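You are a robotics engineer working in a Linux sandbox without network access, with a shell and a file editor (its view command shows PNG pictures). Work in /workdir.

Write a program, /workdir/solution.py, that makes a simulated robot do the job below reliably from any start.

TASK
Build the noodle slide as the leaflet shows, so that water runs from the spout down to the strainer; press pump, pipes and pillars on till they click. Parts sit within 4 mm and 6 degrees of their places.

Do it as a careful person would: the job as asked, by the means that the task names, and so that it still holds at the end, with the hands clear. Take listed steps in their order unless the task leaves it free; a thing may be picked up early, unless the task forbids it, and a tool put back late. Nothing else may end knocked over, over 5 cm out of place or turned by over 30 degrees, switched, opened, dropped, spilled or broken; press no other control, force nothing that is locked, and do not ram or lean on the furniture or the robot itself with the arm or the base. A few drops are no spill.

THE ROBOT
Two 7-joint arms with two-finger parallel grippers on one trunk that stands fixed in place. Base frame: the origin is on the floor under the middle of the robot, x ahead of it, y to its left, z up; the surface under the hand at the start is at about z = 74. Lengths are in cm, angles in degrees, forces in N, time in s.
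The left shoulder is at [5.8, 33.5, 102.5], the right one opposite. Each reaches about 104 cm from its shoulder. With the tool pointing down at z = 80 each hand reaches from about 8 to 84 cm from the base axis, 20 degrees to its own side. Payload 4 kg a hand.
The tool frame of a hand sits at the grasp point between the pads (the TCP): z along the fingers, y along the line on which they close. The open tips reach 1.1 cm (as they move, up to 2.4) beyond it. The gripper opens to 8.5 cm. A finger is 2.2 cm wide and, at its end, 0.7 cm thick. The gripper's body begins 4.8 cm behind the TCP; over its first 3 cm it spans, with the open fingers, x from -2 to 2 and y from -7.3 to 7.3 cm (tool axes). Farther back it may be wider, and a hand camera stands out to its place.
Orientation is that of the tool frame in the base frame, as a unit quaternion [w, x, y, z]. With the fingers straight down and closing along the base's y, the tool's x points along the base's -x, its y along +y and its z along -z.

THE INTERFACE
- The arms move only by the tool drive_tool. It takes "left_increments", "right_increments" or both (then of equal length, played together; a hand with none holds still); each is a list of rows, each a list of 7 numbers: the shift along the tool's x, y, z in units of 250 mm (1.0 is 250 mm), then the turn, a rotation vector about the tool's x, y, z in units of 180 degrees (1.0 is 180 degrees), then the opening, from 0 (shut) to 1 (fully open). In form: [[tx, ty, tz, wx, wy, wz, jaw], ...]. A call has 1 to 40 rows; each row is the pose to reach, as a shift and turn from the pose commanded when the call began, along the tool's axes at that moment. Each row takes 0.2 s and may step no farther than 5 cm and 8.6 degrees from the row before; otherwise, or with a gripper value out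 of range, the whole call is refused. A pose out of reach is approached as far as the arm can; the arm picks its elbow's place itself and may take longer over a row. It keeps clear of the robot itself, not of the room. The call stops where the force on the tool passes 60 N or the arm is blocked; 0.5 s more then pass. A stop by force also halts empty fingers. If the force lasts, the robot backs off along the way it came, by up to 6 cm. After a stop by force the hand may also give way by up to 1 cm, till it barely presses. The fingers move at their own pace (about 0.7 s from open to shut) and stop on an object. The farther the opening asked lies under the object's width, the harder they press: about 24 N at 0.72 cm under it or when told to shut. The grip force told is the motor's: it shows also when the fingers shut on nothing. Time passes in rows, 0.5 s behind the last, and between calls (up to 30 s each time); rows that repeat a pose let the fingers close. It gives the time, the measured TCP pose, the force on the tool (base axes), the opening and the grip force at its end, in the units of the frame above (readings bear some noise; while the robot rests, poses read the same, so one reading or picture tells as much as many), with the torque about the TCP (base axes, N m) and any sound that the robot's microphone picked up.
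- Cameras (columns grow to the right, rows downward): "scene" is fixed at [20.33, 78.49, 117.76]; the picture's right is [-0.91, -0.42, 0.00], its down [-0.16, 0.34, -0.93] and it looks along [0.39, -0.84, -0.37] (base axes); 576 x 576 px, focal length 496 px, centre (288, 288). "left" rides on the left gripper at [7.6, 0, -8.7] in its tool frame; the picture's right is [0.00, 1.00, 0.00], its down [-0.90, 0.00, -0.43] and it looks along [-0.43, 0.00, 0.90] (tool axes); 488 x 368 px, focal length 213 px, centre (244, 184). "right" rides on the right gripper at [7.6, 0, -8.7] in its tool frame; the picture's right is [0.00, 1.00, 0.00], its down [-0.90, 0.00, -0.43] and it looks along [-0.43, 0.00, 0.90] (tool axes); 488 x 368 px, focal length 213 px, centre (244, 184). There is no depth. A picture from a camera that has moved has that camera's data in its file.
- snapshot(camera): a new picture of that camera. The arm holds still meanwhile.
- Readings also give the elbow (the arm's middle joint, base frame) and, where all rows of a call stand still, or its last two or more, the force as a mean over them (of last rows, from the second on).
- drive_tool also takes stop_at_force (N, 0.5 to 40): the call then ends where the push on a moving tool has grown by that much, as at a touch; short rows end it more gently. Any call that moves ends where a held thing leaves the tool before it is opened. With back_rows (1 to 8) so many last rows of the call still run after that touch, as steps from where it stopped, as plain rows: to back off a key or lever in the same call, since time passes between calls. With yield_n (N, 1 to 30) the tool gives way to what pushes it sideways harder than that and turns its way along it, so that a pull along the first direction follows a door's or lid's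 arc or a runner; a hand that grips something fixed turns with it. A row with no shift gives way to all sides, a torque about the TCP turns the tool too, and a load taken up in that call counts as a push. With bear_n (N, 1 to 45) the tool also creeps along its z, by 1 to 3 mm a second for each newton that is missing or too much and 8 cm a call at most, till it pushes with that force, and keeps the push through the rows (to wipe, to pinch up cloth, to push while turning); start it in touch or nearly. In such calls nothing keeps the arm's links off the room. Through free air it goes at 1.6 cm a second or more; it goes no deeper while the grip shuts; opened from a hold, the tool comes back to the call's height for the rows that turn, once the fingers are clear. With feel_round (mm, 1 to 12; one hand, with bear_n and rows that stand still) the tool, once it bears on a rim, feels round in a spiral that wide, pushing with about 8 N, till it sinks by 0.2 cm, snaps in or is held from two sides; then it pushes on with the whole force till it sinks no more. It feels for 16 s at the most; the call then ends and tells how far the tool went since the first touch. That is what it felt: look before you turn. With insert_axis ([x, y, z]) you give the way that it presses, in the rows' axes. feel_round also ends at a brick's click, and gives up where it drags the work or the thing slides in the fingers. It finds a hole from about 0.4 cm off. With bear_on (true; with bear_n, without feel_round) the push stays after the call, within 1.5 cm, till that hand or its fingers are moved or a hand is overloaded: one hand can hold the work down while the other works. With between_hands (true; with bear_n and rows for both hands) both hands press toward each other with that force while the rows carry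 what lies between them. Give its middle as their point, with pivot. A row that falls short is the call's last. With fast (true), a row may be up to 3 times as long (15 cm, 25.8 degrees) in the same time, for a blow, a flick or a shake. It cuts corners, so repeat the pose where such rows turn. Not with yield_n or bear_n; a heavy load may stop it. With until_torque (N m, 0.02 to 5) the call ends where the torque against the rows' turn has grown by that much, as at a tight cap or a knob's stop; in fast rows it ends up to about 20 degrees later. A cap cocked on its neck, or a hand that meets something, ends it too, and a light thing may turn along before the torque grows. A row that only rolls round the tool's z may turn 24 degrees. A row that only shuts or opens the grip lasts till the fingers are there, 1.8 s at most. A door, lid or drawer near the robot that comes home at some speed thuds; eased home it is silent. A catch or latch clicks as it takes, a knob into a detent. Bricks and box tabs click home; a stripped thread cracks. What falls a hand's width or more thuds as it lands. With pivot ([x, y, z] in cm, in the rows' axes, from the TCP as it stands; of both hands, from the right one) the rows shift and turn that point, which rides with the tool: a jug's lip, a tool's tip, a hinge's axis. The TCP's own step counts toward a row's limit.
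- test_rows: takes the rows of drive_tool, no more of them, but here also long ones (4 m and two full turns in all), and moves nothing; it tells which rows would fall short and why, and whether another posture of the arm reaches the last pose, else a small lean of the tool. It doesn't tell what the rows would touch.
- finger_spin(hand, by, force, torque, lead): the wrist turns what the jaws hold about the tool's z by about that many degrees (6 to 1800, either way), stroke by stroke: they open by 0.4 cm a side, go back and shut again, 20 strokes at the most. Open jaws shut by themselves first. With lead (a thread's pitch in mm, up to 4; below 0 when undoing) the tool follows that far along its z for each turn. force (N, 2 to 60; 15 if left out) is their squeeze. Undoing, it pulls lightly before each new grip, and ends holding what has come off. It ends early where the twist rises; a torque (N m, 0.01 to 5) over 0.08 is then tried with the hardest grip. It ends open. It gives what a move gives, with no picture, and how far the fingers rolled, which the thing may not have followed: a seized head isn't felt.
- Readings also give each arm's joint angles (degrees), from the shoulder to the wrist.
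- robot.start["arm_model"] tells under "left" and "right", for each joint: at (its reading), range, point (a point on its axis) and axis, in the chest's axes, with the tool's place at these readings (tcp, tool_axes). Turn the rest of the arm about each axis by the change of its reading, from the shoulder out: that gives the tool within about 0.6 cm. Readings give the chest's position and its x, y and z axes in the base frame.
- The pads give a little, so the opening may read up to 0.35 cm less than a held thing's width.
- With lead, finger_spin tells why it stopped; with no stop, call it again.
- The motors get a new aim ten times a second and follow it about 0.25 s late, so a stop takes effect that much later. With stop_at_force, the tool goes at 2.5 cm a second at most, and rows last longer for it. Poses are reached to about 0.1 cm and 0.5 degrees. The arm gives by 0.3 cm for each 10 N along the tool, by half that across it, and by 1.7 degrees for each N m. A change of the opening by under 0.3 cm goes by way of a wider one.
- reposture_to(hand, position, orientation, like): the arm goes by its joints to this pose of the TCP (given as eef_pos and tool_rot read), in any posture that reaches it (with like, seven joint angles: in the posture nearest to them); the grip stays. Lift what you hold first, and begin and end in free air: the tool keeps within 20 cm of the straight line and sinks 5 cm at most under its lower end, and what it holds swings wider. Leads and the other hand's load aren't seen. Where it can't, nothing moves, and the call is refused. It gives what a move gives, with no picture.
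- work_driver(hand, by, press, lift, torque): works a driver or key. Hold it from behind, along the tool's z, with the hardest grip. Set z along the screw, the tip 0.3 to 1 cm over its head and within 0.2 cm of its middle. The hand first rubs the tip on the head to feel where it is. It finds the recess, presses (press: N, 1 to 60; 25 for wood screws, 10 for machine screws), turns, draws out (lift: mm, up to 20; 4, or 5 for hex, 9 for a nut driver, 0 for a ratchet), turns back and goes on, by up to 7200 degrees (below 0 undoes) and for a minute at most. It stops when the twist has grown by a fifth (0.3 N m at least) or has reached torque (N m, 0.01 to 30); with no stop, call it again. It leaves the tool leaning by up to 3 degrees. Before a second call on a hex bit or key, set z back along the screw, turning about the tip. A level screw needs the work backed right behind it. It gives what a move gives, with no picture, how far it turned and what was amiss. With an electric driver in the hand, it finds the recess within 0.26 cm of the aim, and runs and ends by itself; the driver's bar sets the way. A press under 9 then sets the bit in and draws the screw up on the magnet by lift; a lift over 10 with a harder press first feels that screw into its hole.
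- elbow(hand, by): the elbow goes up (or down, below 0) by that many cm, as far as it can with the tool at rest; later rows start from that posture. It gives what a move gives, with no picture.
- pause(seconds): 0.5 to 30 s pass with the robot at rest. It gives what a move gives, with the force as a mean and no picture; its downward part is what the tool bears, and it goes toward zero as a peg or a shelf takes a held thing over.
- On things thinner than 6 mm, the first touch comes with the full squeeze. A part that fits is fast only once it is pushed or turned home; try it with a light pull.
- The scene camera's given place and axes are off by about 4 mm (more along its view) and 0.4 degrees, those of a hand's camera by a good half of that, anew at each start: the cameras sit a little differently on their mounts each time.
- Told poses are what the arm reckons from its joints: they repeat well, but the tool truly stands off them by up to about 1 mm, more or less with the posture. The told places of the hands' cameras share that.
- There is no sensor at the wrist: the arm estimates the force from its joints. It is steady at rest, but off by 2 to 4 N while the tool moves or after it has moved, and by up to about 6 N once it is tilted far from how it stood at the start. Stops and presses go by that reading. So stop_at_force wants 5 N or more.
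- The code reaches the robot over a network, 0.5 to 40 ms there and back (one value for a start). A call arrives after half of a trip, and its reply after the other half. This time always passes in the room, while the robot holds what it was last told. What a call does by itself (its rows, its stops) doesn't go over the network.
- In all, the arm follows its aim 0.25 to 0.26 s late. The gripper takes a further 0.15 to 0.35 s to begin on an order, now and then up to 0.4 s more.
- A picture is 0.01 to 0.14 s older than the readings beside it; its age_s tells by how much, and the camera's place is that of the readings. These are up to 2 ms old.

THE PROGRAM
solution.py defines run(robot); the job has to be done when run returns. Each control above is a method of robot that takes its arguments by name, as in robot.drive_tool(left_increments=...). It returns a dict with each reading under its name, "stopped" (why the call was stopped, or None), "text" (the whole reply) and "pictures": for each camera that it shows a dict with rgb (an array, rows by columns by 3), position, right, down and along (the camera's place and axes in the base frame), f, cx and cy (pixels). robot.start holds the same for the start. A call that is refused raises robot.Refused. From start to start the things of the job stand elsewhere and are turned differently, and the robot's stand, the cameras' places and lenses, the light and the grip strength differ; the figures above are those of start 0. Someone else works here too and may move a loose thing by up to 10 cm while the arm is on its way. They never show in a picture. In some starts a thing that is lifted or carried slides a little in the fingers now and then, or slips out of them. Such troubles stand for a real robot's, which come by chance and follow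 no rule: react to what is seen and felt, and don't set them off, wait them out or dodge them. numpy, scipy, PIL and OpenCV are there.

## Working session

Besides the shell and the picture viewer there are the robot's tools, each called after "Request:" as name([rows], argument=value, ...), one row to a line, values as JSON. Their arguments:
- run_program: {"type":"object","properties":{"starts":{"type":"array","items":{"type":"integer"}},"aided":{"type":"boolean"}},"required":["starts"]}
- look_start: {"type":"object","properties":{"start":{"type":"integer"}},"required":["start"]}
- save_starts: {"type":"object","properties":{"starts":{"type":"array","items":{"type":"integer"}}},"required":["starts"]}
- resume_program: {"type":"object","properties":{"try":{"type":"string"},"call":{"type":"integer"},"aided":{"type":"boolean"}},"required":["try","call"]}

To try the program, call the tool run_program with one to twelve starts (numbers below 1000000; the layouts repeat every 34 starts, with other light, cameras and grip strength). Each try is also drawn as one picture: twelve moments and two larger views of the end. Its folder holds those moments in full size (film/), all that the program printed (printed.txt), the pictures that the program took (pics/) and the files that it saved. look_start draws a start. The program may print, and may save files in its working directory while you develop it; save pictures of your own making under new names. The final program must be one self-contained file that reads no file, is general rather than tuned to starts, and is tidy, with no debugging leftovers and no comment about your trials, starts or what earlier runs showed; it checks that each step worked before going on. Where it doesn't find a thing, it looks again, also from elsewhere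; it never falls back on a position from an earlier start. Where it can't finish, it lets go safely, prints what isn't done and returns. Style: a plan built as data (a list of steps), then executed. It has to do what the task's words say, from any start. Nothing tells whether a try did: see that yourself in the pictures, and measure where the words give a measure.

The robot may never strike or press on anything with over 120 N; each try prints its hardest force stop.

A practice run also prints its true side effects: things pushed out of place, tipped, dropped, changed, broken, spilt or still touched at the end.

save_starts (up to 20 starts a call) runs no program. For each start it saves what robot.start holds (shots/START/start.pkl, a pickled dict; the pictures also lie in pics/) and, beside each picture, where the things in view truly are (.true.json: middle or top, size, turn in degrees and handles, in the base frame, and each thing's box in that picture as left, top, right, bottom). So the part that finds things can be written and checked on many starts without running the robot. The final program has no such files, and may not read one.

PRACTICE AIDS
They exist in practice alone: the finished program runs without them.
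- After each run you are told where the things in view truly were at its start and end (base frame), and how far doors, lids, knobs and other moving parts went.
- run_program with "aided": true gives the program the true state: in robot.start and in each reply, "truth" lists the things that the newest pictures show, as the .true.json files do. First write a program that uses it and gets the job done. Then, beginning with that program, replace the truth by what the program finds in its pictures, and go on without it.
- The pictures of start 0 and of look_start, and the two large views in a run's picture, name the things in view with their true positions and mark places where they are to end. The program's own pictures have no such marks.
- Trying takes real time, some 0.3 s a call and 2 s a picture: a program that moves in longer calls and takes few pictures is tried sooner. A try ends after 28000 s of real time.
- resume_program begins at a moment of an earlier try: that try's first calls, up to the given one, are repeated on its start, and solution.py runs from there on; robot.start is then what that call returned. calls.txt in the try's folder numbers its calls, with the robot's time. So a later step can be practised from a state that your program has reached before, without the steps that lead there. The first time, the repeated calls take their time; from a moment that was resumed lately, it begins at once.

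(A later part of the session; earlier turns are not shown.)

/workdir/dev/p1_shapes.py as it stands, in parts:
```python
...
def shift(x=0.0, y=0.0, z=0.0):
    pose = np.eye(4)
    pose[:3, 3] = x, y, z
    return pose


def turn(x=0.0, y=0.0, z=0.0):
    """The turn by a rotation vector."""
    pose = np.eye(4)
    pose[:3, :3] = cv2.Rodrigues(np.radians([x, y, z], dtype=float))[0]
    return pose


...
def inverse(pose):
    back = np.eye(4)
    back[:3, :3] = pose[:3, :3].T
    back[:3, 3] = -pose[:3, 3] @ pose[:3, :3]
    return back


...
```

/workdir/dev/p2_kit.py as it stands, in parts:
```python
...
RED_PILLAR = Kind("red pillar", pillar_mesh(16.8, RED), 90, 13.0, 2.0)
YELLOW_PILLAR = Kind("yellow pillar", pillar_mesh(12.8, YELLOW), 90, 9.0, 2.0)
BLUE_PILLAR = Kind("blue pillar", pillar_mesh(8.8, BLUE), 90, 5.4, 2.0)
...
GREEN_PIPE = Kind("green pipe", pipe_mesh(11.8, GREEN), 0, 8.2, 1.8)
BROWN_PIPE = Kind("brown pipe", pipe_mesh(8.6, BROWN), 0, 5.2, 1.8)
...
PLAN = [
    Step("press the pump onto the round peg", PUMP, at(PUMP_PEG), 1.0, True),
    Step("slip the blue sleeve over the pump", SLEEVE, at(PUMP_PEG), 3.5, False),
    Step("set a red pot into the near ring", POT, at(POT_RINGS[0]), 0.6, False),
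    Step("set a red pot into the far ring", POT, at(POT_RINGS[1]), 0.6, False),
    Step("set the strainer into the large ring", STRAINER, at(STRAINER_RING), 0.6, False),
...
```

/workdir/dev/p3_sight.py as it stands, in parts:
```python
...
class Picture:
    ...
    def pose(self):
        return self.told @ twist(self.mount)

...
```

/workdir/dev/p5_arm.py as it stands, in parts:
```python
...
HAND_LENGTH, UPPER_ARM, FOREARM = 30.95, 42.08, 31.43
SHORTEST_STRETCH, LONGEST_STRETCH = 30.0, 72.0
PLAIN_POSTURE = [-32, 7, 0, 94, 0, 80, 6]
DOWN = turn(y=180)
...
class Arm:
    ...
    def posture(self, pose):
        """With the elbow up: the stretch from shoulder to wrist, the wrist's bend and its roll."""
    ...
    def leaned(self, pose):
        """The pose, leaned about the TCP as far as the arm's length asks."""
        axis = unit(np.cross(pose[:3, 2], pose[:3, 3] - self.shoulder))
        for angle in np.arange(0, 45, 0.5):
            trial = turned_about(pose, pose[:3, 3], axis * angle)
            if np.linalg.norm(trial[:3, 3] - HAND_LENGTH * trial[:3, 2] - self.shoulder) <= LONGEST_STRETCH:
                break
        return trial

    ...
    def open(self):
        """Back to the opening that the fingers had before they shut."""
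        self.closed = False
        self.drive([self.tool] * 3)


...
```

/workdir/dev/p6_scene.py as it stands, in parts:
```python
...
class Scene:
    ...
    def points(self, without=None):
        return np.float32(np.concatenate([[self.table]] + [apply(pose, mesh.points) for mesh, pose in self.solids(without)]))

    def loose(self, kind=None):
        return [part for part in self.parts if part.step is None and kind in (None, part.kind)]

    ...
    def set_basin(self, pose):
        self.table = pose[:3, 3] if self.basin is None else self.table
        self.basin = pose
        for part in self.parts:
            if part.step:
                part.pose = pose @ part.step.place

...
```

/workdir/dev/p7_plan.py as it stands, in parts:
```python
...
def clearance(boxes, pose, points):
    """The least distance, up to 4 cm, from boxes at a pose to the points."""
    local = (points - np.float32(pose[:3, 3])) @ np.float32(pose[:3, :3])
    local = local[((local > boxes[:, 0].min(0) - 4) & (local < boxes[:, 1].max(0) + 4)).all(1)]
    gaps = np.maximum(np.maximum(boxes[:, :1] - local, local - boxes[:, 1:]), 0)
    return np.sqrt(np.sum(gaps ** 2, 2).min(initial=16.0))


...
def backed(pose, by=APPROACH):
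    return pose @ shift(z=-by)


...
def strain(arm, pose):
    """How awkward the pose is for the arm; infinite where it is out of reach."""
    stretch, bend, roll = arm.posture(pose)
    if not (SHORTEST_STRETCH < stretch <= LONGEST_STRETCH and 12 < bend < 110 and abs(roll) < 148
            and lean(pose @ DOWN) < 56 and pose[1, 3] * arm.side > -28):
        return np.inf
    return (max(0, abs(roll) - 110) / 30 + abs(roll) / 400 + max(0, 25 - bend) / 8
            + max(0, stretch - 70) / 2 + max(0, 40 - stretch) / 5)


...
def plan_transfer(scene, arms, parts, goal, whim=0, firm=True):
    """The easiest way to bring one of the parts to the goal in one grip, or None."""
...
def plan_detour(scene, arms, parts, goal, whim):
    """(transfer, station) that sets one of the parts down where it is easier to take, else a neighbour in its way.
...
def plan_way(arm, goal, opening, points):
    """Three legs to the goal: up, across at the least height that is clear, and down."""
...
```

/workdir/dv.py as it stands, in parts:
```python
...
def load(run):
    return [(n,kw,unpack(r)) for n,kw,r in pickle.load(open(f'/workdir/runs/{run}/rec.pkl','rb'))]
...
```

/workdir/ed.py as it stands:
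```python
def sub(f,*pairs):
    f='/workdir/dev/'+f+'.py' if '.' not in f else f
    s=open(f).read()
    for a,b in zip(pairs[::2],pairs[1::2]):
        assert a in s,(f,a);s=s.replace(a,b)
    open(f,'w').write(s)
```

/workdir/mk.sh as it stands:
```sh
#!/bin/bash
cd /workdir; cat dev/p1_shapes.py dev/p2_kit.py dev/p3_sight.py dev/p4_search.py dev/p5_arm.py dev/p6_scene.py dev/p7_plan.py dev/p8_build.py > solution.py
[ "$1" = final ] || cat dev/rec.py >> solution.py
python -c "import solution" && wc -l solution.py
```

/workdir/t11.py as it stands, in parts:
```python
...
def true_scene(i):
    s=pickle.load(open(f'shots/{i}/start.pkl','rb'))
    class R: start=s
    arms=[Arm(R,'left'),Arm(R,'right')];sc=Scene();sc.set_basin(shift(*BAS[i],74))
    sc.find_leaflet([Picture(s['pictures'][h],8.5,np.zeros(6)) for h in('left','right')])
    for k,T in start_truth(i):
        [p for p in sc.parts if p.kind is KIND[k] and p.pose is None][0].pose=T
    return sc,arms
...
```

```bash
cd /workdir; cat dev/p3*.py dev/p4*.py
```

```text
# ---------------------------------------------------------------- the hand's shape

CAMERA = shift(7.57, 0, -8.69) @ turn(y=-25.52) @ turn(z=90)
FULLY_OPEN = 8.5


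def finger_tip(opening):
    """How far the finger tips reach beyond the TCP."""
    return np.sqrt(5.715 ** 2 - (opening / 2 - 0.6) ** 2) - 3.3


def finger_boxes(opening):
    """Both fingers as boxes (low corner, high corner) in the tool frame."""
    half, tip = opening / 2, finger_tip(opening)
    finger = [((-1.1, half, tip - 3.8), (1.1, half + 0.75, tip)),
              ((-1.15, half + 0.7, tip - 3.8), (1.15, half + 1.3, tip - 0.6)),
              ((-1.6, half + 0.3, tip - 5.6), (1.6, half + 2.0, tip - 3.8)),
              ((-1.0, half + 1.0, tip - 6.0), (1.0, half + 3.4, tip - 4.2)),
              ((-2.0, min(half, 2.0) + 0.1, -9.5), (2.0, half + 1.0, tip - 5.6)),
              ((-1.0, 2.0, -9.5), (1.0, 7.3, tip - 6.0))]
    mirrored = [((low[0], -high[1], low[2]), (high[0], -low[1], high[2])) for low, high in finger]
    return np.array(finger + mirrored + [((-2.0, -4.3, -9.5), (2.0, 4.3, -4.8))])


def hand_boxes(opening):
    """The fingers, the wrist and the cameras on it."""
    return np.concatenate([finger_boxes(opening), [((-5.6, -2.0, -11.8), (-3.0, 2.0, -8.0)),
                                                   ((-3.9, -3.9, -36.0), (3.9, 3.9, -9.4)),
                                                   ((3.5, -1.6, -12.5), (10.0, 1.6, -8.2)),
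                                                   ((3.5, -4.6, -19.0), (8.0, 4.6, -12.8))]])


# ---------------------------------------------------------------- pictures

WOOD_TINT = np.array([1.0, 0.92, 0.73])
ANY = (-9, -8, 400, 401)

# Hue, saturation and value of each colour, each as: none, full, full, none.
SHADES = {
    DARK: (ANY, (-1, 0, 0.5, 0.8), (-1, 0, 0.35, 0.6)),
    WHITE: (ANY, (-1, 0, 0.13, 0.25), (0.35, 0.55, 2, 3)),
    RED: ((-30, -15, 14, 24), (0.25, 0.45, 2, 3), (0.04, 0.1, 2, 3)),
    YELLOW: ((30, 37, 57, 64), (0.42, 0.62, 2, 3), (0.15, 0.3, 2, 3)),
    BLUE: ((195, 208, 235, 255), (0.15, 0.35, 2, 3), (0.12, 0.25, 2, 3)),
    CYAN: ((172, 186, 208, 218), (0.2, 0.4, 2, 3), (0.12, 0.25, 2, 3)),
    GREEN: ((62, 78, 130, 155), (0.15, 0.35, 2, 3), (0.04, 0.1, 2, 3)),
    LIME: ((50, 60, 85, 105), (0.06, 0.16, 0.7, 0.9), (0.15, 0.3, 2, 3)),
    BROWN: ((12, 22, 34, 40), (0.35, 0.5, 2, 3), (0.08, 0.16, 2, 3)),
    TAN: ((30, 36, 50, 58), (0.28, 0.42, 0.7, 0.85), (0.15, 0.3, 2, 3)),
    PALE: ((28, 35, 58, 68), (0.05, 0.15, 0.6, 0.75), (0.3, 0.45, 2, 3)),
}


class Picture:
    """A hand camera's picture. mount is the camera's error of place; it is shared and refined later."""

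    def __init__(self, shot, opening, mount, gains=None):
        self.rgb = np.asarray(shot["rgb"], np.float32)
        self.height, self.width = self.rgb.shape[:2]
        self.focal, self.centre = shot["f"], np.array([shot["cx"], shot["cy"]]) - 0.5
        self.told = np.eye(4)
        self.told[:3] = np.transpose([shot[key] for key in ("right", "down", "along", "position")])
        self.told[:3, :3] = Rotation.from_matrix(self.told[:3, :3]).as_matrix()
        self.tool, self.mount = self.told @ inverse(CAMERA), mount
        fingers = [list(itertools.product(*zip(*box))) for box in finger_boxes(opening)]
        self.free = 1 - self.covered(apply(self.tool, fingers))
        self.free[[0, 1, -2, -1]] = self.free[:, [0, 1, -2, -1]] = 0
        self.gains = self.table_gains() if gains is None else gains

        balanced = cv2.GaussianBlur(self.rgb, (0, 0), 0.6) * self.gains
        red, green, blue = cv2.split(balanced)
        self.tones = cv2.merge([(red + green + blue) / 3, 1.3 * (red - green), (red + green) / 2 - blue])
        hue, saturation, value = cv2.split(cv2.cvtColor(balanced / 255, cv2.COLOR_RGB2HSV))
        channels = wrapped(hue - 120) + 120, saturation, value
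        self.shades = np.float32([np.prod([np.interp(c, band, (0, 1, 1, 0)) for c, band in zip(channels, SHADES[colour])], 0)
                                  for colour in sorted(SHADES)])
        ground = cv2.morphologyEx(self.tones[..., 0], cv2.MORPH_OPEN, np.ones((19, 19), np.uint8))
        self.shades[PALE] *= np.interp(self.tones[..., 0] / (ground + 1), (1.05, 1.2), (0, 1))
        self.glare = np.float32(np.interp(value, (0.84, 0.95), (0, 0.55)) * (saturation < 0.4))

    @property
    def pose(self):
        return self.told @ twist(self.mount)

    def pixels(self, points):
        """Where points given in the camera's frame show."""
        return points[..., :2] / np.maximum(points[..., 2:], 0.5) * self.focal + self.centre

    def project(self, points):
        return self.pixels(apply(inverse(self.pose), points))

    def covered(self, bodies):
        """The pixels behind convex bodies, each given by its corners."""
        mask = np.zeros((self.height, self.width), np.uint8)
        for corners in bodies:
            cv2.fillConvexPoly(mask, cv2.convexHull(self.project(corners).round().astype(np.int32)), 1)
        return cv2.dilate(mask, np.ones((3, 3), np.uint8))

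    def table_gains(self):
        """The white balance that gives the table its known tint."""
        pixels = self.project(lattice((40, 75), (-50, 40), 1.0, TABLE))
        colours = self.sample(self.rgb, pixels[self.shows(pixels)])
        colours = colours[(colours.min(1) > 90) & (colours.max(1) < 252)]
        gains = WOOD_TINT / np.median([WOOD_TINT, *(colours / colours[:, 1:2])], 0)
        return np.float32(gains / gains[1])

    def sample(self, image, pixels):
        flat = pixels.reshape(-1, 2).astype(np.float32)
        padded = np.resize(flat, (-(-len(flat) // 1024) * 1024, 2)).reshape(-1, 1024, 2)
        values = cv2.remap(image, padded, None, cv2.INTER_LINEAR).reshape(-1, *image.shape[2:])
        return values[:len(flat)].reshape(pixels.shape[:-1] + image.shape[2:])

    def cells(self, pixels):
        """Rows and columns; what lies outside the picture falls on its border."""
        return (np.clip(pixels[..., 1] + 0.5, 0, self.height - 1).astype(int),
                np.clip(pixels[..., 0] + 0.5, 0, self.width - 1).astype(int))

    def shows(self, pixels):
        return self.free[self.cells(pixels)] > 0

    def shade(self, colours, pixels):
        """How well each pixel matches its colour, from 0 to 1."""
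        return self.shades[(colours, *self.cells(pixels))]


def first_hits(rays, corners):
    """For rays from the origin: the multiple of each that first meets a triangle, and which."""
    a, b, c = corners.transpose(1, 0, 2)
    edges = np.stack([np.cross(b, c), np.cross(c, a), np.cross(a, b)]).astype(np.float32)
    shares = rays.astype(np.float32) @ edges.transpose(0, 2, 1)
    within = (shares.min(0) >= 0) | (shares.max(0) <= 0)
    with np.errstate(divide="ignore", invalid="ignore"):
        depths = np.sum(a * edges[0], 1).astype(np.float32) / shares.sum(0)
    depths = np.where(within & (depths > 0), depths, np.inf)
    return depths.min(1), depths.argmin(1)


def unhidden(points, solids):
    """Which points no solid hides; points and the solids' poses are in the camera's frame."""
    seen = points[:, 2] > 2
    ranges = np.linalg.norm(points, axis=1)
    for mesh, view in solids:
        middle = apply(view, mesh.middle)
        near = seen & (np.linalg.norm(np.cross(points, middle), axis=1) < mesh.radius * ranges)
        if near.any():
            depths = first_hits(points[near], apply(view, mesh.corners))[0]
            seen[near] = depths > 1 - 0.15 / ranges[near]
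    return seen


def in_view(picture, solids):
    back = inverse(picture.pose)
    return [(mesh, back @ pose) for mesh, pose in solids]


# ---------------------------------------------------------------- fitting meshes to edges

def outline(picture, mesh, view, others=(), spacing=3.0):
    """Points on the mesh's visible edges, their normals in the picture, and the colours behind and
    before each along its normal (-1 for the background)."""
    eye = inverse(view)[:3, 3]
    facing = np.sum((eye - mesh.corners[:, 0]) * mesh.normals, 1)[mesh.sides] > 0
    drawn = np.flatnonzero((facing[:, 0] != facing[:, 1]) | (mesh.creases & facing.any(1)))
    drawn = drawn[(apply(view, mesh.ends[drawn])[..., 2] > 2).all(1)]
    pixels = picture.pixels(apply(view, mesh.ends[drawn]))
    spans = pixels[:, 1] - pixels[:, 0]
    normals = unit(spans[:, ::-1] * (1, -1))
    colours = np.full((len(drawn), 2), -1)
    for faces, faced in zip(mesh.sides[drawn].T, facing[drawn].T):
        before = np.sum((picture.pixels(apply(view, mesh.corners[faces].mean(1))) - pixels[:, 0]) * normals, 1) > 0
        colours[faced, before[faced].astype(int)] = mesh.colours[faces[faced]]

    marks = np.concatenate([[0], np.cumsum(np.minimum(np.linalg.norm(spans, axis=1), 600))])
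    along = np.arange(spacing / 2, marks[-1], spacing)
    edge = np.searchsorted(marks, along) - 1
    share = ((along - marks[edge]) / np.diff(marks)[edge])[:, None]
    points = mesh.ends[drawn[edge], 0] * (1 - share) + mesh.ends[drawn[edge], 1] * share
    seen = np.flatnonzero(picture.shows(picture.pixels(apply(view, points))))
    seen = seen[unhidden(apply(view, points[seen]), [(mesh, view), *others])]
    return points[seen], normals[edge[seen]], colours[edge[seen]]


def edge_matches(picture, mesh, view, reach, others=()):
    """For points on the mesh's edges: the nearest fitting edge in the picture, and its strength (0 to 1)."""
    points, normals, colours = outline(picture, mesh, view, others)
    if not len(points):
        return points, normals, np.zeros(0), np.zeros(0)
    pixels = picture.pixels(apply(view, points))
    steps = np.arange(-reach - 1.25, reach + 1.3, 0.5)
    lines = pixels[:, None] + steps[:, None] * normals[:, None]
    beside = normals[:, None, ::-1] * (1, -1)
    tones = sum(picture.sample(picture.tones, lines + k * beside) for k in (-1, 0, 1)) / 3
    slopes = np.linalg.norm(tones[:, 3:] - tones[:, :-3], axis=2)
    before, here, after = slopes[:, :-2], slopes[:, 1:-1], slopes[:, 2:]
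    places = steps[1:-4] + 0.75
    spots = pixels[:, None] + places[:, None] * normals[:, None]

    agreement = ((here >= before) & (here > after) & picture.shows(spots)).astype(float)
    for own, way in zip(colours.T, (-2.0, 2.0)):
        shade = picture.shade(np.where(own < 0, colours.max(1), own)[:, None], spots + way * normals[:, None])
        agreement *= np.where(own[:, None] < 0, 1 - 0.6 * shade, 0.4 + 0.6 * shade)
    merit = agreement * here / (here + 40) * np.exp(-0.7 * (places / reach) ** 2)
    pick = np.arange(len(points)), merit.argmax(1)
    offsets = places[pick[1]] + 0.25 * (before[pick] - after[pick]) / np.minimum(before[pick] - 2 * here[pick] + after[pick], -1e-3)
    strength = agreement[pick] * here[pick] ** 2 / (here[pick] ** 2 + 15 ** 2)
    return points, normals, np.sum(pixels * normals, 1) + np.clip(offsets, -reach - 1, reach + 1), strength


def fit(mesh, pictures, views_of, spread, others=(), reaches=(4, 2.5, 1.5)):
    """Finds the numbers x for which the mesh, seen from views_of(x), lies on the pictures' edges.

    spread tells how far from zero each number is expected. Returns x and the share of the
    mesh's edges that the pictures confirm.
    """
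    spread = np.asarray(spread, float)
    x, support = np.zeros(len(spread)), 0.0
    blockers = [in_view(picture, others) for picture in pictures]
    for reach in reaches:
        matches = [edge_matches(picture, mesh, view, reach, blocking)
                   for picture, view, blocking in zip(pictures, views_of(x), blockers)]
        strength = np.concatenate([match[3] for match in matches])
        if len(strength) < 12:
            return x, 0.0

        def misses(x):
            return np.concatenate([np.sum(picture.pixels(apply(view, points)) * normals, 1) - found for picture, view,
                                   (points, normals, found, _) in zip(pictures, views_of(x), matches)])

        miss = misses(x)
        slopes = np.transpose([(misses(x + step) - miss) * 100 for step in np.diag(spread / 100)])
        for scale in (0.6 * reach, 0.4 * reach, 0.3 * reach, 0.3 * reach):
            weighted = slopes.T * strength / (1 + (miss / scale) ** 2) / (4 * scale ** 2)
            step = np.linalg.solve(weighted @ slopes + np.eye(len(x)), -weighted @ miss - x / spread)
            x, miss = x + step * spread, miss + slopes @ step
        support = np.mean(strength * np.exp(-(miss / 1.2) ** 2))
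    return x, support


def fit_with_jumps(mesh, pictures, views_of, spread, jumps, others=()):
    """Like fit, but where it fits clearly better, some of the numbers may have jumped by a few times jumps."""
    x, support = fit(mesh, pictures, views_of, spread, others)
    for _ in range(2):
        trials = []
        for jump, times in itertools.product(np.diag(jumps)[np.nonzero(jumps)], (-2.5, -1, 1, 2.5)):
            more, agreed = fit(mesh, pictures, lambda more: views_of(x + times * jump + more), spread + jump, others)
            trials.append((agreed, x + times * jump + more))
        agreed, jumped = max(trials, key=lambda trial: trial[0])
        if agreed < support + 0.05:
            break
        x, support = jumped, agreed
    return x, support


# ---------------------------------------------------------------- finding meshes by their colours

def slid(pose, x):
    """The pose moved over the table: along x, along y and round the upright."""
    return shift(x[0], x[1]) @ turned_about(pose, pose[:3, 3], (0, 0, x[2]))


def colour_scores(mesh, pictures, maps, poses, count):
    """For each pose: how well the pixels under count points of the mesh match their colours."""
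    faces = mesh.cloud_faces[:count]
    points, normals = np.float32(mesh.cloud[:count]), np.float32(mesh.normals[faces])
    colours = mesh.colours[faces]
    worth = np.float32(np.where(colours == TAN, 0.3, 1.0))
    scores, weights = np.zeros(len(poses)), np.full(len(poses), 0.3)
    for picture, (shades, free) in zip(pictures, maps):
        for first in range(0, len(poses), 4000):
            batch = slice(first, first + 4000)
            views = np.float32(inverse(picture.pose) @ poses[batch])
            turns = views[:, :3, :3].transpose(0, 2, 1)
            eyes = -(turns @ views[:, :3, 3:])[..., 0]
            facing = np.maximum(eyes @ normals.T - np.sum(points * normals, 1), 0) * worth
            cells = picture.cells(picture.pixels(points @ turns + views[:, None, :3, 3]))
            facing *= free[cells] / (facing.sum(1, keepdims=True) + 1e-6)
            scores[batch] += np.sum(facing * shades[(colours, *cells)], 1)
            weights[batch] += facing.sum(1)
    return scores / weights


def contrast_maps(picture, mesh, point, others):
    """The shades less their surroundings' at the mesh's scale, and the pixels that nothing else explains."""
    blur = 1 + 2 * int(2.2 * np.median(mesh.high - mesh.low) * picture.focal
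                       / max(np.linalg.norm(point - picture.pose[:3, 3]), 10) / 2)
    taken = picture.covered([apply(pose, other.vertices) for other, pose in others
                             if other.radius < 12 and apply(inverse(picture.pose) @ pose, other.vertices)[:, 2].min() > 1])
    shades = picture.shades.copy()
    for colour in np.unique(mesh.colours):
        shades[colour] -= 0.9 * cv2.blur(shades[colour] * (1 - taken), (blur, blur))
    return shades, np.float32(picture.free * (1 - taken))


def proposals(mesh, pictures, poses, yaw_pitch, others, count):
    """The best distinct poses by colour, refined between the places and yaws that were given."""
    maps = [contrast_maps(picture, mesh, poses[:, :3, 3].mean(0), others) for picture in pictures]
    poses = poses[np.argsort(-colour_scores(mesh, pictures, maps, poses, 60))[:800]]
    poses = poses[np.argsort(-colour_scores(mesh, pictures, maps, poses, 300))]
    random = np.random.default_rng(0)
    found = []
    while len(poses) and len(found) < count:
        best = poses[0]
        poses = poses[np.linalg.norm((poses - best)[:, :3] @ (*mesh.middle, 1), axis=1) > 2.5]
        for size in (0.6, 0.3, 0.15):
            near = np.array([best] + [slid(best, x * (1, 1, yaw_pitch)) for x in random.normal(0, size, (50, 3))])
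            best = near[colour_scores(mesh, pictures, maps, near, 300).argmax()]
        found.append(best)
    return found


def cover(mesh, pose, pictures, others):
    """How well the mesh's visible surface has its colours, and how many whole views of it that rests on."""
    points, faces = mesh.cloud[:400], mesh.cloud_faces[:400]
    colours = mesh.colours[faces]
    matched, shown, views = np.zeros(len(SHADES)), np.zeros(len(SHADES)), 0.0
    for picture in pictures:
        view = inverse(picture.pose) @ pose
        seen = apply(view, points)
        facing = np.maximum(-np.sum(unit(seen) * (mesh.normals[faces] @ view[:3, :3].T), 1), 0)
        facing[facing > 0] *= unhidden(seen[facing > 0], [(mesh, view)])
        weights = facing / (facing.sum() + 1e-6) * picture.shows(picture.pixels(seen))
        weights[weights > 0] *= unhidden(seen[weights > 0], in_view(picture, others))
        washed_out = picture.glare[picture.cells(picture.pixels(seen))] * np.isin(colours, (TAN, LIME))
        matched += np.bincount(colours, weights * np.maximum(picture.shade(colours, picture.pixels(seen)), washed_out), len(SHADES))
        shown += np.bincount(colours, weights, len(SHADES))
        views += weights.sum()
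    worth = np.sqrt(shown) * (np.arange(len(SHADES)) != DARK) + 1e-9
    return np.exp(np.average(np.log(0.05 + 0.95 * matched / (shown + 1e-9)), weights=worth)), views


def placings(rest, places, yaws):
    """The pose rest, turned by each yaw, at each place."""
    poses = np.tile([turn(z=yaw) @ rest for yaw in yaws], (len(places), 1, 1, 1))
    poses[..., :3, 3] += places[:, None]
    return poses.reshape(-1, 4, 4)
```

```bash
cd /workdir; python - <<'E'
import pickle
s=pickle.load(open('shots/0/start.pkl','rb'))
print(s['arm_model']['right']['range'])
from ed import sub
sub('p5_arm','''SHORTEST_STRETCH, LONGEST_STRETCH = 30.0, 72.0
''','''SHORTEST_STRETCH, LONGEST_STRETCH, SHARPEST_BEND = 30.0, 72.0, 110.0
''','''        """The pose, leaned about the TCP as far as the arm's length asks."""''','''        """The pose, leaned about the TCP as far as the arm's length and the wrist's bend ask."""''',
'''            if np.linalg.norm(trial[:3, 3] - HAND_LENGTH * trial[:3, 2] - self.shoulder) <= LONGEST_STRETCH:
''','''            stretch, bend, _ = self.posture(trial)
            if stretch <= LONGEST_STRETCH and bend <= SHARPEST_BEND:
''')
sub('p7_plan','''12 < bend < 110 and''','''12 < bend < SHARPEST_BEND and''')
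E
cat > t34.py <<'E'
# offline: postures along all legs of planned transfers (upright and fallen)
from t11 import *
rng=np.random.default_rng(int(sys.argv[1]))
def walk(arm,poses,tag,W):
    for P in poses:
        s,b,r=arm.posture(P)
        r=np.unwrap([arm.joints[6]*arm.side,r],period=360)[1]
        arm.joints=arm.joints.copy();arm.joints[6]=r*arm.side;arm.tool=P
        if s<28 or s>72.5 or b>112 or abs(r)>158 or b<5: W.append(f'{tag}:s{s:.0f}b{b:.0f}r{r:.0f}');
def trav(sc,arm,goal,op,tag,W):
    w=[]
    try:
        for leg,n in zip(plan_way(arm,goal,op,sc.points(arm.held)),'uad'):
            w=[];walk(arm,leg,tag+n,w);W+=w[-1:]
    except Setback: W.append(tag+':noway');arm.tool=goal
    arm.width=op
def do(sc,tr,goal,W):
    arm,p,g=tr.arm,tr.part,tr.grip
    p.pose=p.pose@turn(z=tr.pick_spin)
    trav(sc,arm,arm.leaned(backed(p.pose@g.pose)),g.opening,'to',W)
    walk(arm,[p.pose@g.pose],'pick',W);arm.held=p;arm.hold=inverse(g.pose);arm.width=p.kind.width
    G=goal@turn(z=tr.place_spin)
    trav(sc,arm,arm.leaned(shift(z=3)@G@g.pose),p.kind.width,'carry',W)
    walk(arm,[G@g.pose,arm.leaned(backed(G@g.pose))],'put',W);arm.held=None;p.pose=G;arm.width=g.opening
    trav(sc,arm,shift(36, 52 * arm.side, 108) @ turn(z=180 + 25 * arm.side) @ DOWN,g.opening,'park',W)
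for i in map(int,sys.argv[2:]):
    sc,arms=true_scene(i);t=time.time();out=[]
    for st in PLAN:
        ps=[p for p in sc.loose(st.kind) if p.pose is not None]
        if not ps: continue
        p=ps[0];W=[]
        if st.kind in (GREEN_PIPE,BROWN_PIPE,RED_PILLAR,YELLOW_PILLAR,BLUE_PILLAR) and rng.random()<.6:
            pts=sc.points(p);m=p.kind.mesh
            for _ in range(50):
                F=turn(z=rng.uniform(0,360))@p.kind.fallen;F[:2,3]=p.pose[:2,3]+F[:2,2]*1.5;F[2,3]+=74
                if clearance(np.array([(m.low,m.high)]),F,pts)>0.05: break
            p.pose=F
        for _ in range(5):
            tr=plan_transfer(sc,arms,ps,sc.basin@st.place)
            if tr: do(sc,tr,sc.basin@st.place,W);p=tr.part;break
            try: tr,stn=plan_detour(sc,arms,ps,sc.basin@st.place,0)
            except Setback: W.append('FAIL');break
            do(sc,tr,stn,W)
        if W: out.append(p.kind.name+str(W))
        p.step=st;sc.set_basin(sc.basin)
    print(i,' | '.join(out),round(time.time()-t),flush=True)
E
nproc; (timeout 560 python t34.py 1 0 1 2 3 4 > o1.txt &  timeout 560 python t34.py 2 5 6 7 8 9 > o2.txt & timeout 560 python t34.py 3 10 11 12 13 14 > o3.txt & timeout 560 python t34.py 4 15 16 17 18 19 > o4.txt; wait); cat o1.txt o2.txt o3.txt o4.txt
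```

```text
[[-175.0, 175.0], [-126.0, 126.0], [-175.0, 175.0], [2.0, 145.0], [-175.0, 175.0], [-117.0, 117.0], [-175.0, 175.0]]
2
0  136
1 pump['toa:s51b68r165'] 26
2 blue sleeve['toa:s53b69r-160'] 36
3 pump['toa:s53b71r-159'] 40
4 pump['toa:s53b68r159'] 111
5 pump['toa:s52b73r-159'] 52
6 blue sleeve['toa:s50b74r-164'] 28
7 pump['toa:s51b67r164'] 133
8 pump['toa:s54b70r161'] 75
9 pump['toa:s53b75r-163'] 56
10 blue sleeve['toa:s51b66r-161'] 125
11 pump['toa:s55b80r-161'] 74
12  136
13 red pot['toa:s53b71r-162'] 22
14 pump['toa:s52b75r-159'] 12
15 pump['toa:s55b80r-164'] | brown pipe['carrya:s48b3r-94'] 133
16 blue sleeve['toa:s54b76r-160'] 136
17  24
18  83
19 red pot['toa:s53b70r-162'] 38
```

```bash
cd /workdir; sed -i "s/^DROPS = .*/DROPS = {'green pipe': [(2.5, 25)], 'blue pillar': [(2.5, 38)], 'red pillar': [(2.5, 20)], 'brown pipe': [(2.5, 30)], 'chute': [(4, 0), (2, 0)], 'yellow pillar': [(1, 0)], 'spout': [(2, 0)], 'blue sleeve': [(5, 0)], 'strainer': [(4, 0)], 'white pillar': [(4, 0)]}/" dev/rec.py; ./mk.sh
```

```text
1529 solution.py
```

Request:
run_program(starts=[10,39], aided=true)

```text
start 10: the program ran to its end; ended at 1883 s after 1035 calls; force stops 0; side effects: none; picture: runs/020_start10/film.png
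truly, at the start (base frame, cm): green chute middle [39.1, 34.7, 76.4], turned 113.0 degrees; green chute middle [49.8, 26.0, 76.4], turned 90.0 degrees; green chute middle [57.2, 28.2, 76.4], turned -84.0 degrees; green chute middle [71.8, 34.3, 76.4], turned -30.0 degrees; blue filter sleeve middle [37.3, -46.7, 75.4], turned -114.0 degrees; water spout middle [30.9, 1.0, 75.6], turned 157.0 degrees; noodle strainer middle [48.7, -24.1, 76.0], turned 166.0 degrees; red relish pot middle [58.2, -49.9, 76.0], turned -157.0 degrees; red relish pot middle [37.1, -38.4, 76.0], turned -49.0 degrees; red pillar middle [62.4, -30.1, 82.4], turned -60.0 degrees; yellow pillar middle [52.3, -32.6, 80.4], turned 18.0 degrees; blue pillar middle [33.1, -26.9, 78.4], turned -53.0 degrees; white pillar middle [70.7, -34.6, 76.4], turned -7.0 degrees; little white pump middle [31.9, -7.3, 76.4], turned -101.0 degrees; long green pipe middle [63.1, -39.1, 79.9], turned -122.0 degrees; short brown pipe middle [75.9, -39.1, 78.3], turned 15.0 degrees
truly, at the end (base frame, cm): green chute middle [42.8, -1.6, 92.4], turned -90.0 degrees; green chute middle [53.0, 5.2, 80.4], turned -180.0 degrees; green chute middle [59.7, -5.0, 84.4], turned 90.0 degrees; green chute middle [49.6, -11.8, 88.4], turned 0.0 degrees; blue filter sleeve middle [46.8, 1.2, 76.0], turned -95.0 degrees; water spout middle [30.9, 1.0, 75.6], turned 157.0 degrees; noodle strainer middle [42.2, 6.2, 76.6], turned 60.0 degrees; red relish pot middle [49.0, -5.9, 76.6], turned -77.0 degrees; red relish pot middle [54.7, -3.7, 76.6], turned -11.0 degrees; red pillar middle [42.8, -1.7, 83.0], turned 180.0 degrees; yellow pillar middle [49.6, -11.8, 81.0], turned -1.0 degrees; blue pillar middle [59.8,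 -4.9, 79.0], turned 90.0 degrees; white pillar middle [52.9, 5.2, 77.0], turned 0.0 degrees; little white pump middle [46.8, 1.2, 77.0], turned -61.0 degrees; long green pipe middle [46.8, 1.2, 83.9], turned -135.0 degrees; short brown pipe middle [70.5, -40.2, 75.1], turned 129.0 degrees
slip the blue sleeve over the pump: the blue sleeve slipped out of the fingers
set the strainer into the large ring: the strainer slipped out of the fingers
press the green pipe onto the pump: the green pipe slipped out of the fingers
press the white pillar onto the white peg: the white pillar slipped out of the fingers
press the blue pillar onto the blue peg: the blue pillar slipped out of the fingers
press the blue pillar onto the blue peg: the blue pillar isn't to be seen
press the yellow pillar onto the yellow peg: the yellow pillar slipped out of the fingers
press the red pillar onto the red peg: the red pillar slipped out of the fingers
set a chute on the white pillar: the chute slipped out of the fingers
set a chute on the white pillar: the chute slipped out of the fingers
press the brown pipe onto the green pipe: the brown pipe slipped out of the fingers
press the brown pipe onto the green pipe: the brown pipe isn't where it was
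press the brown pipe onto the green pipe: the brown pipe isn't where it was
press the brown pipe onto the green pipe: the brown pipe isn't where it was
press the brown pipe onto the green pipe: the brown pipe isn't where it was
press the brown pipe onto the green pipe: the brown pipe isn't where it was
press the brown pipe onto the green pipe: the brown pipe isn't where it was
press the brown pipe onto the green pipe: the brown pipe isn't where it was
press the brown pipe onto the green pipe: the brown pipe isn't where it was
press the brown pipe onto the green pipe: the brown pipe isn't where it was
press the brown pipe onto the green pipe: the brown pipe isn't where it was
press the brown pipe onto the green pipe: the brown pipe isn't where it was
not done: press the brown pipe onto the green pipe
not done: set the spout on the brown pipe, over the top chute

start 39: the program ran to its end; ended at 1324 s after 762 calls; force stops 0; side effects: none; picture: runs/020_start39/film.png
truly, at the start (base frame, cm): green chute middle [36.3, 18.6, 76.4], turned -96.0 degrees; green chute middle [50.4, 27.2, 76.4], turned 70.0 degrees; green chute middle [60.8, 24.8, 76.4], turned -91.0 degrees; green chute middle [73.5, 33.0, 76.4], turned 46.0 degrees; blue filter sleeve middle [43.2, -35.7, 75.4], turned 43.0 degrees; water spout middle [39.2, 33.3, 75.6], turned 25.0 degrees; noodle strainer middle [48.0, -23.8, 76.0], turned -86.0 degrees; red relish pot middle [70.7, -43.2, 76.0], turned 160.0 degrees; red relish pot middle [45.1, -44.4, 76.0], turned -8.0 degrees; red pillar middle [75.0, -3.4, 82.4], turned -52.0 degrees; yellow pillar middle [66.0, -22.7, 80.4], turned 129.0 degrees; blue pillar middle [50.8, -37.0, 78.4], turned -161.0 degrees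; white pillar middle [38.0, -46.6, 76.4], turned 112.0 degrees; little white pump middle [60.7, -33.1, 76.4], turned 9.0 degrees; long green pipe middle [58.1, -26.7, 79.9], turned -72.0 degrees; short brown pipe middle [68.8, -35.2, 78.3], turned 41.0 degrees
truly, at the end (base frame, cm): green chute middle [36.3, 18.6, 76.4], turned -96.0 degrees; green chute middle [50.4, 27.2, 76.4], turned 70.0 degrees; green chute middle [60.8, 24.8, 76.4], turned -91.0 degrees; green chute middle [73.5, 33.0, 76.4], turned 46.0 degrees; blue filter sleeve middle [52.1, 1.5, 76.0], turned 60.0 degrees; noodle strainer middle [47.4, 6.5, 76.6], turned 174.0 degrees; red relish pot middle [60.0, -3.3, 76.6], turned -156.0 degrees; red relish pot middle [54.4, -5.5, 76.6], turned 71.0 degrees; red pillar middle [75.0, -3.4, 82.4], turned -52.0 degrees; yellow pillar middle [68.5, -21.7, 80.4], turned 142.0 degrees; blue pillar middle [50.8, -37.0, 78.4], turned -161.0 degrees; white pillar middle [18.8, -15.3, 5.6], turned -120.0 degrees; little white pump middle [52.1, 1.5, 77.0], turned 89.0 degrees; long green pipe middle [52.1, 1.5, 83.9], turned 30.0 degrees; short brown pipe middle [68.9, -35.3, 78.3], turned 41.0 degrees
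press the pump onto the round peg: the pump slipped out of the fingers
press the pump onto the round peg: the pump slipped out of the fingers
slip the blue sleeve over the pump: the blue sleeve slipped out of the fingers
set the strainer into the large ring: the strainer slipped out of the fingers
press the green pipe onto the pump: the green pipe slipped out of the fingers
press the white pillar onto the white peg: the white pillar slipped out of the fingers
press the white pillar onto the white peg: the fingers missed the white pillar
press the white pillar onto the white peg: the fingers missed the white pillar
press the white pillar onto the white peg: the fingers missed the white pillar
press the white pillar onto the white peg: the white pillar isn't where it was
press the white pillar onto the white peg: the fingers missed the white pillar
press the white pillar onto the white peg: the fingers missed the white pillar
press the white pillar onto the white peg: the fingers missed the white pillar
press the white pillar onto the white peg: the fingers missed the white pillar
press the white pillar onto the white peg: the fingers missed the white pillar
press the white pillar onto the white peg: the fingers missed the white pillar
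press the white pillar onto the white peg: the fingers missed the white pillar
not done: press the white pillar onto the white peg
not done: press the blue pillar onto the blue peg
not done: press the yellow pillar onto the yellow peg
not done: press the red pillar onto the red peg
not done: set a chute on the white pillar
not done: set a chute on the blue pillar
not done: set a chute on the yellow pillar
not done: set a chute on the red pillar
not done: press the brown pipe onto the green pipe
not done: set the spout on the brown pipe, over the top chute
```

```bash
cd /workdir; grep -n "TEST DROP" runs/020_start39/trace.txt; awk '/TEST DROP white/{f=1} f' runs/020_start39/trace.txt | grep -v "misfit\|track_basin" | head -40 | cut -c1-330; echo ......; head -50 runs/020_start39/trace.txt | cut -c1-200
```

```text
75:[195] TEST DROP blue sleeve 5 0
123:[287] TEST DROP strainer 4 0
152:[345] TEST DROP green pipe 2.5 25
197:[437] TEST DROP white pillar 4 0
[437] TEST DROP white pillar 4 0
[438]       {} -> [38.07, -46.62, 80.88] F[0.2, -0.9, 0.6] w4.66  thud
[441]    !! seat the white pillar slipped out of the fingers
[441]    !! fit_part the white pillar slipped out of the fingers
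[441]    !! attempt the white pillar slipped out of the fingers
[443] look_again 
[461]     find_parts ->  chute:[36.2 18.5] chute:[73.5 33.1] chute:[60.7 24.8] chute:[50.3 27.3] red pillar:[75.  -3.3] yellow pillar:[ 68.5 -21.6] blue pillar:[ 50.8 -37. ] brown pipe:[ 68.9 -35.3] spout:[36.9 32.3] white pillar:[58.2  5.9] 6s
[461] attempt  press the white pillar onto the white peg 0
[461] pick  T(3.1 right white pillar <[58.28  5.92 74.6 ] yaw0.2 lean0.0> tilt0 o4.7 [0.  0.  2.9] 270 180)
[464]     relocate ->  white pillar<[58.35  5.83 74.6 ] yaw-90.1 lean0.0> 
[466]       {'stop_at_force': 9.0} -> [58.37, 5.81, 77.51] F[-0.4, 0.0, 0.9] w4.74  
[469]    !! pick the fingers missed the white pillar
[469]    !! fit_part the fingers missed the white pillar
[469]    !! attempt the fingers missed the white pillar
[471] look_again 
[490]     find_parts ->  chute:[36.2 18.5] chute:[73.5 33.1] chute:[60.7 24.8] chute:[50.3 27.3] red pillar:[75.1 -3.3] yellow pillar:[ 68.5 -21.6] blue pillar:[ 50.8 -37. ] brown pipe:[ 68.9 -35.3] spout:[37.  32.3] white pillar:[58.3  5.8] 
[490] attempt  press the white pillar onto the white peg 1
[490] pick  T(3.3 left white pillar <[58.31  5.81 74.6 ] yaw-86.3 lean0.0> tilt0 o4.7 [0.  0.  2.9] 270 180)
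[494]     relocate ->  white pillar<[58.57  5.8  74.6 ] yaw-179.5 lean0.0> 
[496]       {'stop_at_force': 9.0} -> [58.58, 5.83, 77.54] F[2.5, 0.1, -0.6] w4.74  
[499]    !! pick the fingers missed the white pillar
[499]    !! fit_part the fingers missed the white pillar
[499]    !! attempt the fingers missed the white pillar
[501] look_again 
[512]     unwind ->  [-28.3   6.2   4.3  93.3  -0.1  80.6   7.6] 
[520]     find_parts ->  chute:[36.2 18.5] chute:[73.5 33.2] chute:[60.7 24.8] chute:[50.3 27.3] red pillar:[75.  -3.3] yellow pillar:[ 68.5 -21.6] blue pillar:[ 50.8 -37. ] brown pipe:[ 68.9 -35.3] spout:[36.9 32.3] white pillar:[58.5  5.4] 
[520] attempt  press the white pillar onto the white peg 1
[520] pick  T(3.6 left white pillar <[58.45  5.18 74.6 ] yaw-179.2 lean0.0> tilt0 o4.7 [0.  0.  2.9] 0 180)
[522]     unwind ->  [-27.3   6.3   6.2  93.4  -0.9  81.    8.6] 
[525]     relocate ->  white pillar<[58.53  5.38 74.6 ] yaw179.9 lean0.0> 
[527]       {'stop_at_force': 9.0} -> [58.56, 5.37, 77.49] F[0.3, 0.2, 0.6] w4.74  
[530]    !! pick the fingers missed the white pillar
[530]    !! fit_part the fingers missed the white pillar
[530]    !! attempt the fingers missed the white pillar
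[532] look_again 
[550]     find_parts ->  chute:[36.2 18.5] chute:[73.5 33.1] chute:[60.7 24.7] chute:[50.3 27.3] red pillar:[75.  -3.3] yellow pillar:[ 68.5 -21.6] blue pillar:[ 50.8 -37. ] brown pipe:[ 68.9 -35.3] spout:[36.9 32.3] white pillar:[58.   5.2] 
[550] attempt  press the white pillar onto the white peg 2
[550] pick  T(5.0 right white pillar <[57.97  5.11 74.6 ] yaw179.4 lean0.0> tilt6 o4.7 [0.  0.  2.9] 90 270)
[553]     relocate ->  white pillarNone 
[553]    !! pick the white pillar isn't where it was
......
[20]     calibrate ->  <[56.54 -2.9  74.  ] yaw0.1 lean0.0>[ 0.21 -0.03  0.54 -0.02 -0.12 -0.02][-0.18  0.02 -0.23  0.03 -0.03 -0.03] 
[20]     find_parts ->  chute:[36.2 18.6] chute:[73.6 33.3] chute:[60.8 24.9] chute:[50.3 27.4] red pot:[ 70.7 -43.1] red pot:[ 45.1 -44.2] red pillar:[75.1 -3.2] yellow pillar:[ 66.  -22.5] blue slee
[44]     calibrate ->  <[56.5  -2.97 74.  ] yaw0.1 lean0.0>[ 0.22 -0.27  0.67 -0.36  0.01  0.05][-0.1  -0.06 -0.34 -0.11  0.03 -0.05] 
[44] attempt  press the pump onto the round peg 0
[44] pick  T(1.5 right pump <[ 60.78 -32.94  74.  ] yaw1.4 lean0.0> tilt6 o5.1 [0. 0. 3.] 165 165)
[49]     relocate ->  pump<[ 60.78 -33.11  74.  ] yaw166.4 lean0.0> 
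[51]       {'stop_at_force': 9.0} -> [60.81, -33.12, 76.93] F[1.3, 0.0, 2.8] w5.11  
[55]     pick ->  w3.59 hold <[ 0.02 -0.05  0.05] yaw0.0 lean0.4> 10s
[56]       {} -> [60.81, -32.96, 92.55] F[1.5, -0.6, 1.7] w0.0 stopped in row 6 (right hand): the held thing left the tool; the comma 
[56]    !! seat the pump slipped out of the fingers
[56]    !! fit_part the pump slipped out of the fingers
[56]    !! attempt the pump slipped out of the fingers
[58] look_again 
[76]     track_basin -> True <[56.48 -2.98 74.  ] yaw0.1 lean0.0> 
[76]     find_parts ->  chute:[36.2 18.5] chute:[73.5 33.1] chute:[60.7 24.7] chute:[50.3 27.3] red pot:[ 70.7 -43.3] red pot:[ 45.  -44.3] red pillar:[75.1 -3.3] yellow pillar:[ 66.2 -22.5] blue slee
[76] attempt  press the pump onto the round peg 0
[76]     plan_detour -> (T(10.0 right pump <[ 60.43 -17.75  75.82] yaw-89.9 lean90.0> tilt114 o5.1 [-1.77  0.    2.21] 0 0) <[ 55.93 -48.84  75.82] yaw45.0 lean90.0>)  7s
[76] pick  T(10.0 right pump <[ 60.43 -17.75  75.82] yaw-89.9 lean90.0> tilt114 o5.1 [-1.77  0.    2.21] 0 0)
[79]     relocate ->  pump<[ 60.42 -17.67  75.82] yaw-90.0 lean90.0> 
[81]       {'stop_at_force': 9.0} -> [60.41, -19.94, 77.59] F[1.0, 1.0, 3.3] w5.11  
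[85]     pick ->  w3.51 hold <[-0.07 -0.14 -0.1 ] yaw-0.1 lean0.2> 13s
[90]     check_hold -> ([-0.14  0.04  0.1  -0.06  7.99 -0.02] 0.30)
[92]       {'stop_at_force': 8.0} -> [57.36, -47.36, 78.0] F[0.4, 0.0, 1.2] w3.51 stopped in row 8 (right hand): the force on the tool changed by as muc 
[95]     relocate ->  pump<[ 56.14 -48.68  75.82] yaw45.4 lean90.0> 
[95]     set_down ->   14s
[95] attempt  press the pump onto the round peg 0
[95]     plan_detour -> (T(3.1 right pump <[ 56.14 -48.68  75.82] yaw45.4 lean90.0> tilt48 o5.1 [-0.88  0.    3.18] 0 30) <[ 57.62 -47.15  74.  ] yaw0.0 lean0.0>)  
[95] pick  T(3.1 right pump <[ 56.14 -48.68  75.82] yaw45.4 lean90.0> tilt48 o5.1 [-0.88  0.    3.18] 0 30)
[99]     relocate ->  pump<[ 56.27 -48.58  75.82] yaw45.2 lean90.0> 
[101]       {'stop_at_force': 9.0} -> [58.54, -46.31, 76.66] F[0.2, -0.1, 1.8] w5.14  
[105]     pick ->  w3.51 hold <[-0.02 -0.04 -0.  ] yaw0.1 lean0.6> 8s
[109]     check_hold -> ([-0.05 -0.02 -0.01  0.01  5.47  0.07] 0.21)
[111]       {'stop_at_force': 8.0} -> [56.75, -47.63, 77.21] F[1.1, 1.0, -2.4] w3.51 stopped in row 10 (right hand): the force on the tool changed by as mu 
[114]     relocate ->  pump<[ 57.74 -47.23  74.  ] yaw30.0 lean0.0> 
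[114]     set_down ->   11s
[114] attempt  press the pump onto the round peg 0
[114] pick  T(1.3 right pump <[ 57.74 -47.23  74.  ] yaw30.0 lean0.0> tilt0 o5.1 [0. 0. 3.] 135 165)
[118]     relocate ->  pump<[ 57.91 -47.04  74.  ] yaw165.0 lean0.0> 
[120]       {'stop_at_force': 9.0} -> [57.99, -47.08, 77.01] F[0.1, 0.4, 1.5] w5.07  
[124]     pick ->  w3.51 hold <[-0.03 -0.06  0.03] yaw-0.0 lean0.1> 9s
[126]       {} -> [54.41, -19.2, 93.02] F[-0.9, 0.1, 1.1] w0.0 stopped in row 9 (right hand): the held thing left the tool; the comma thud
[126]    !! seat the pump slipped out of the fingers
[126]    !! fit_part the pump slipped out of the fingers
[126]    !! attempt the pump slipped out of the fingers
[128] look_again 
[130]     unwind ->  [-31.1   6.5   1.3  93.3  -0.1  80.5   7.7] 
[147]     track_basin -> True <[56.5  -2.98 74.  ] yaw0.1 lean0.0> 
[147]     find_parts ->  chute:[36.2 18.5] chute:[73.5 33.1] chute:[60.8 24.8] chute:[50.3 27.3] red pot:[ 70.7 -43.2] red pot:[ 45.  -44.4] red pillar:[75.1 -3.3] yellow pillar:[ 67.9 -21.5] blue sle
[147] attempt  press the pump onto the round peg 1
[147]     plan_detour -> (T(9.4 right pump <[ 68.98 -32.02  75.82] yaw-169.8 lean90.0> tilt48 o5.1 [-1.7   0.    4.53] 345 30) <[ 57.62 -47.15  74.  ] yaw0.0 lean0.0>)  
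```

```bash
cd /workdir; awk '/TEST DROP brown/{f=1} f' runs/020_start10/trace.txt | grep -v "misfit\|track_basin" | head -40 | cut -c1-260; cat t18.py
```

```text
[755] TEST DROP brown pipe 2.5 30
[759]    !! seat the brown pipe slipped out of the fingers
[759]    !! fit_part the brown pipe slipped out of the fingers
[759]    !! attempt the brown pipe slipped out of the fingers
[761] look_again 
[779]     find_parts ->  brown pipe:[ 74.  -37.7] spout:[33.2  0.1] 5s
[779] attempt  press the brown pipe onto the green pipe 0
[779]     plan_detour -> (T(4.1 right brown pipe <[ 73.99 -37.7   75.47] yaw-144.1 lean94.5> tilt48 o3.3 [1.79 0.   6.81] 180 330) <[34.65 24.89 74.  ] yaw0.0 lean0.0>)  
[779] pick  T(4.1 right brown pipe <[ 73.99 -37.7   75.47] yaw-144.1 lean94.5> tilt48 o3.3 [1.79 0.   6.81] 180 330)
[782]     relocate ->  brown pipeNone 
[782]    !! pick the brown pipe isn't where it was
[782]    !! attempt the brown pipe isn't where it was
[784] look_again 
[796]     unwind ->  [-31.    6.3   2.1  93.7  -0.5  80.2   8.2] 
[804]     find_parts ->  brown pipe:[ 74.  -37.7] spout:[33.2  0.1] 6s
[804] attempt  press the brown pipe onto the green pipe 1
[804]     plan_detour -> (T(4.5 right brown pipe <[ 74.   -37.67  75.47] yaw-144.4 lean94.5> tilt48 o3.3 [1.79 0.   6.81] 180 330) <[34.65 24.89 74.  ] yaw0.0 lean0.0>)  
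[804] pick  T(4.5 right brown pipe <[ 74.   -37.67  75.47] yaw-144.4 lean94.5> tilt48 o3.3 [1.79 0.   6.81] 180 330)
[808]     relocate ->  brown pipeNone 
[808]    !! pick the brown pipe isn't where it was
[808]    !! attempt the brown pipe isn't where it was
[810] look_again 
[829]     find_parts ->  brown pipe:[ 74.  -37.7] spout:[33.2  0.1] 5s
[829] attempt  press the brown pipe onto the green pipe 1
[829]     plan_detour -> (T(4.5 right brown pipe <[ 73.99 -37.65  75.47] yaw-144.2 lean94.5> tilt48 o3.3 [1.79 0.   6.81] 180 330) <[34.65 24.89 74.  ] yaw0.0 lean0.0>)  
[829] pick  T(4.5 right brown pipe <[ 73.99 -37.65  75.47] yaw-144.2 lean94.5> tilt48 o3.3 [1.79 0.   6.81] 180 330)
[832]     relocate ->  brown pipeNone 
[832]    !! pick the brown pipe isn't where it was
[832]    !! attempt the brown pipe isn't where it was
[834] look_again 
[853]     find_parts ->  brown pipe:[ 73.9 -37.7] spout:[33.2  0.1] 6s
[853] attempt  press the brown pipe onto the green pipe 2
[853]     plan_detour -> (T(4.4 right brown pipe <[ 73.94 -37.68  75.47] yaw-144.3 lean94.5> tilt48 o3.3 [1.79 0.   6.81] 180 330) <[34.65 24.89 74.  ] yaw0.0 lean0.0>)  
[853] pick  T(4.4 right brown pipe <[ 73.94 -37.68  75.47] yaw-144.3 lean94.5> tilt48 o3.3 [1.79 0.   6.81] 180 330)
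[855]     unwind ->  [-31.4   6.3   1.7  93.3  -0.5  80.9   7.9] 
[858]     relocate ->  brown pipeNone 
[858]    !! pick the brown pipe isn't where it was
[858]    !! attempt the brown pipe isn't where it was
[860] look_again 
[879]     find_parts ->  brown pipe:[ 74.  -37.7] spout:[33.2  0.1] 5s
from dv import *
# t18.py run:call,call ... -> montage of program pictures
ims=[];lab=[]
for a in sys.argv[1:]:
    run,cs=a.split(':');L=pickle.load(open(f'runs/{run}/rec.pkl','rb'))
    for c in map(int,cs.split(',')):
        while L[c][0]!='snapshot': c-=1
        ims.append(unpack(L[c][2])['pictures'][L[c][1]['camera']]['rgb']);lab.append(f'{run} {c}')
mont(ims,'v/a.png',min(3,len(ims)),1.0,labels=lab)
```

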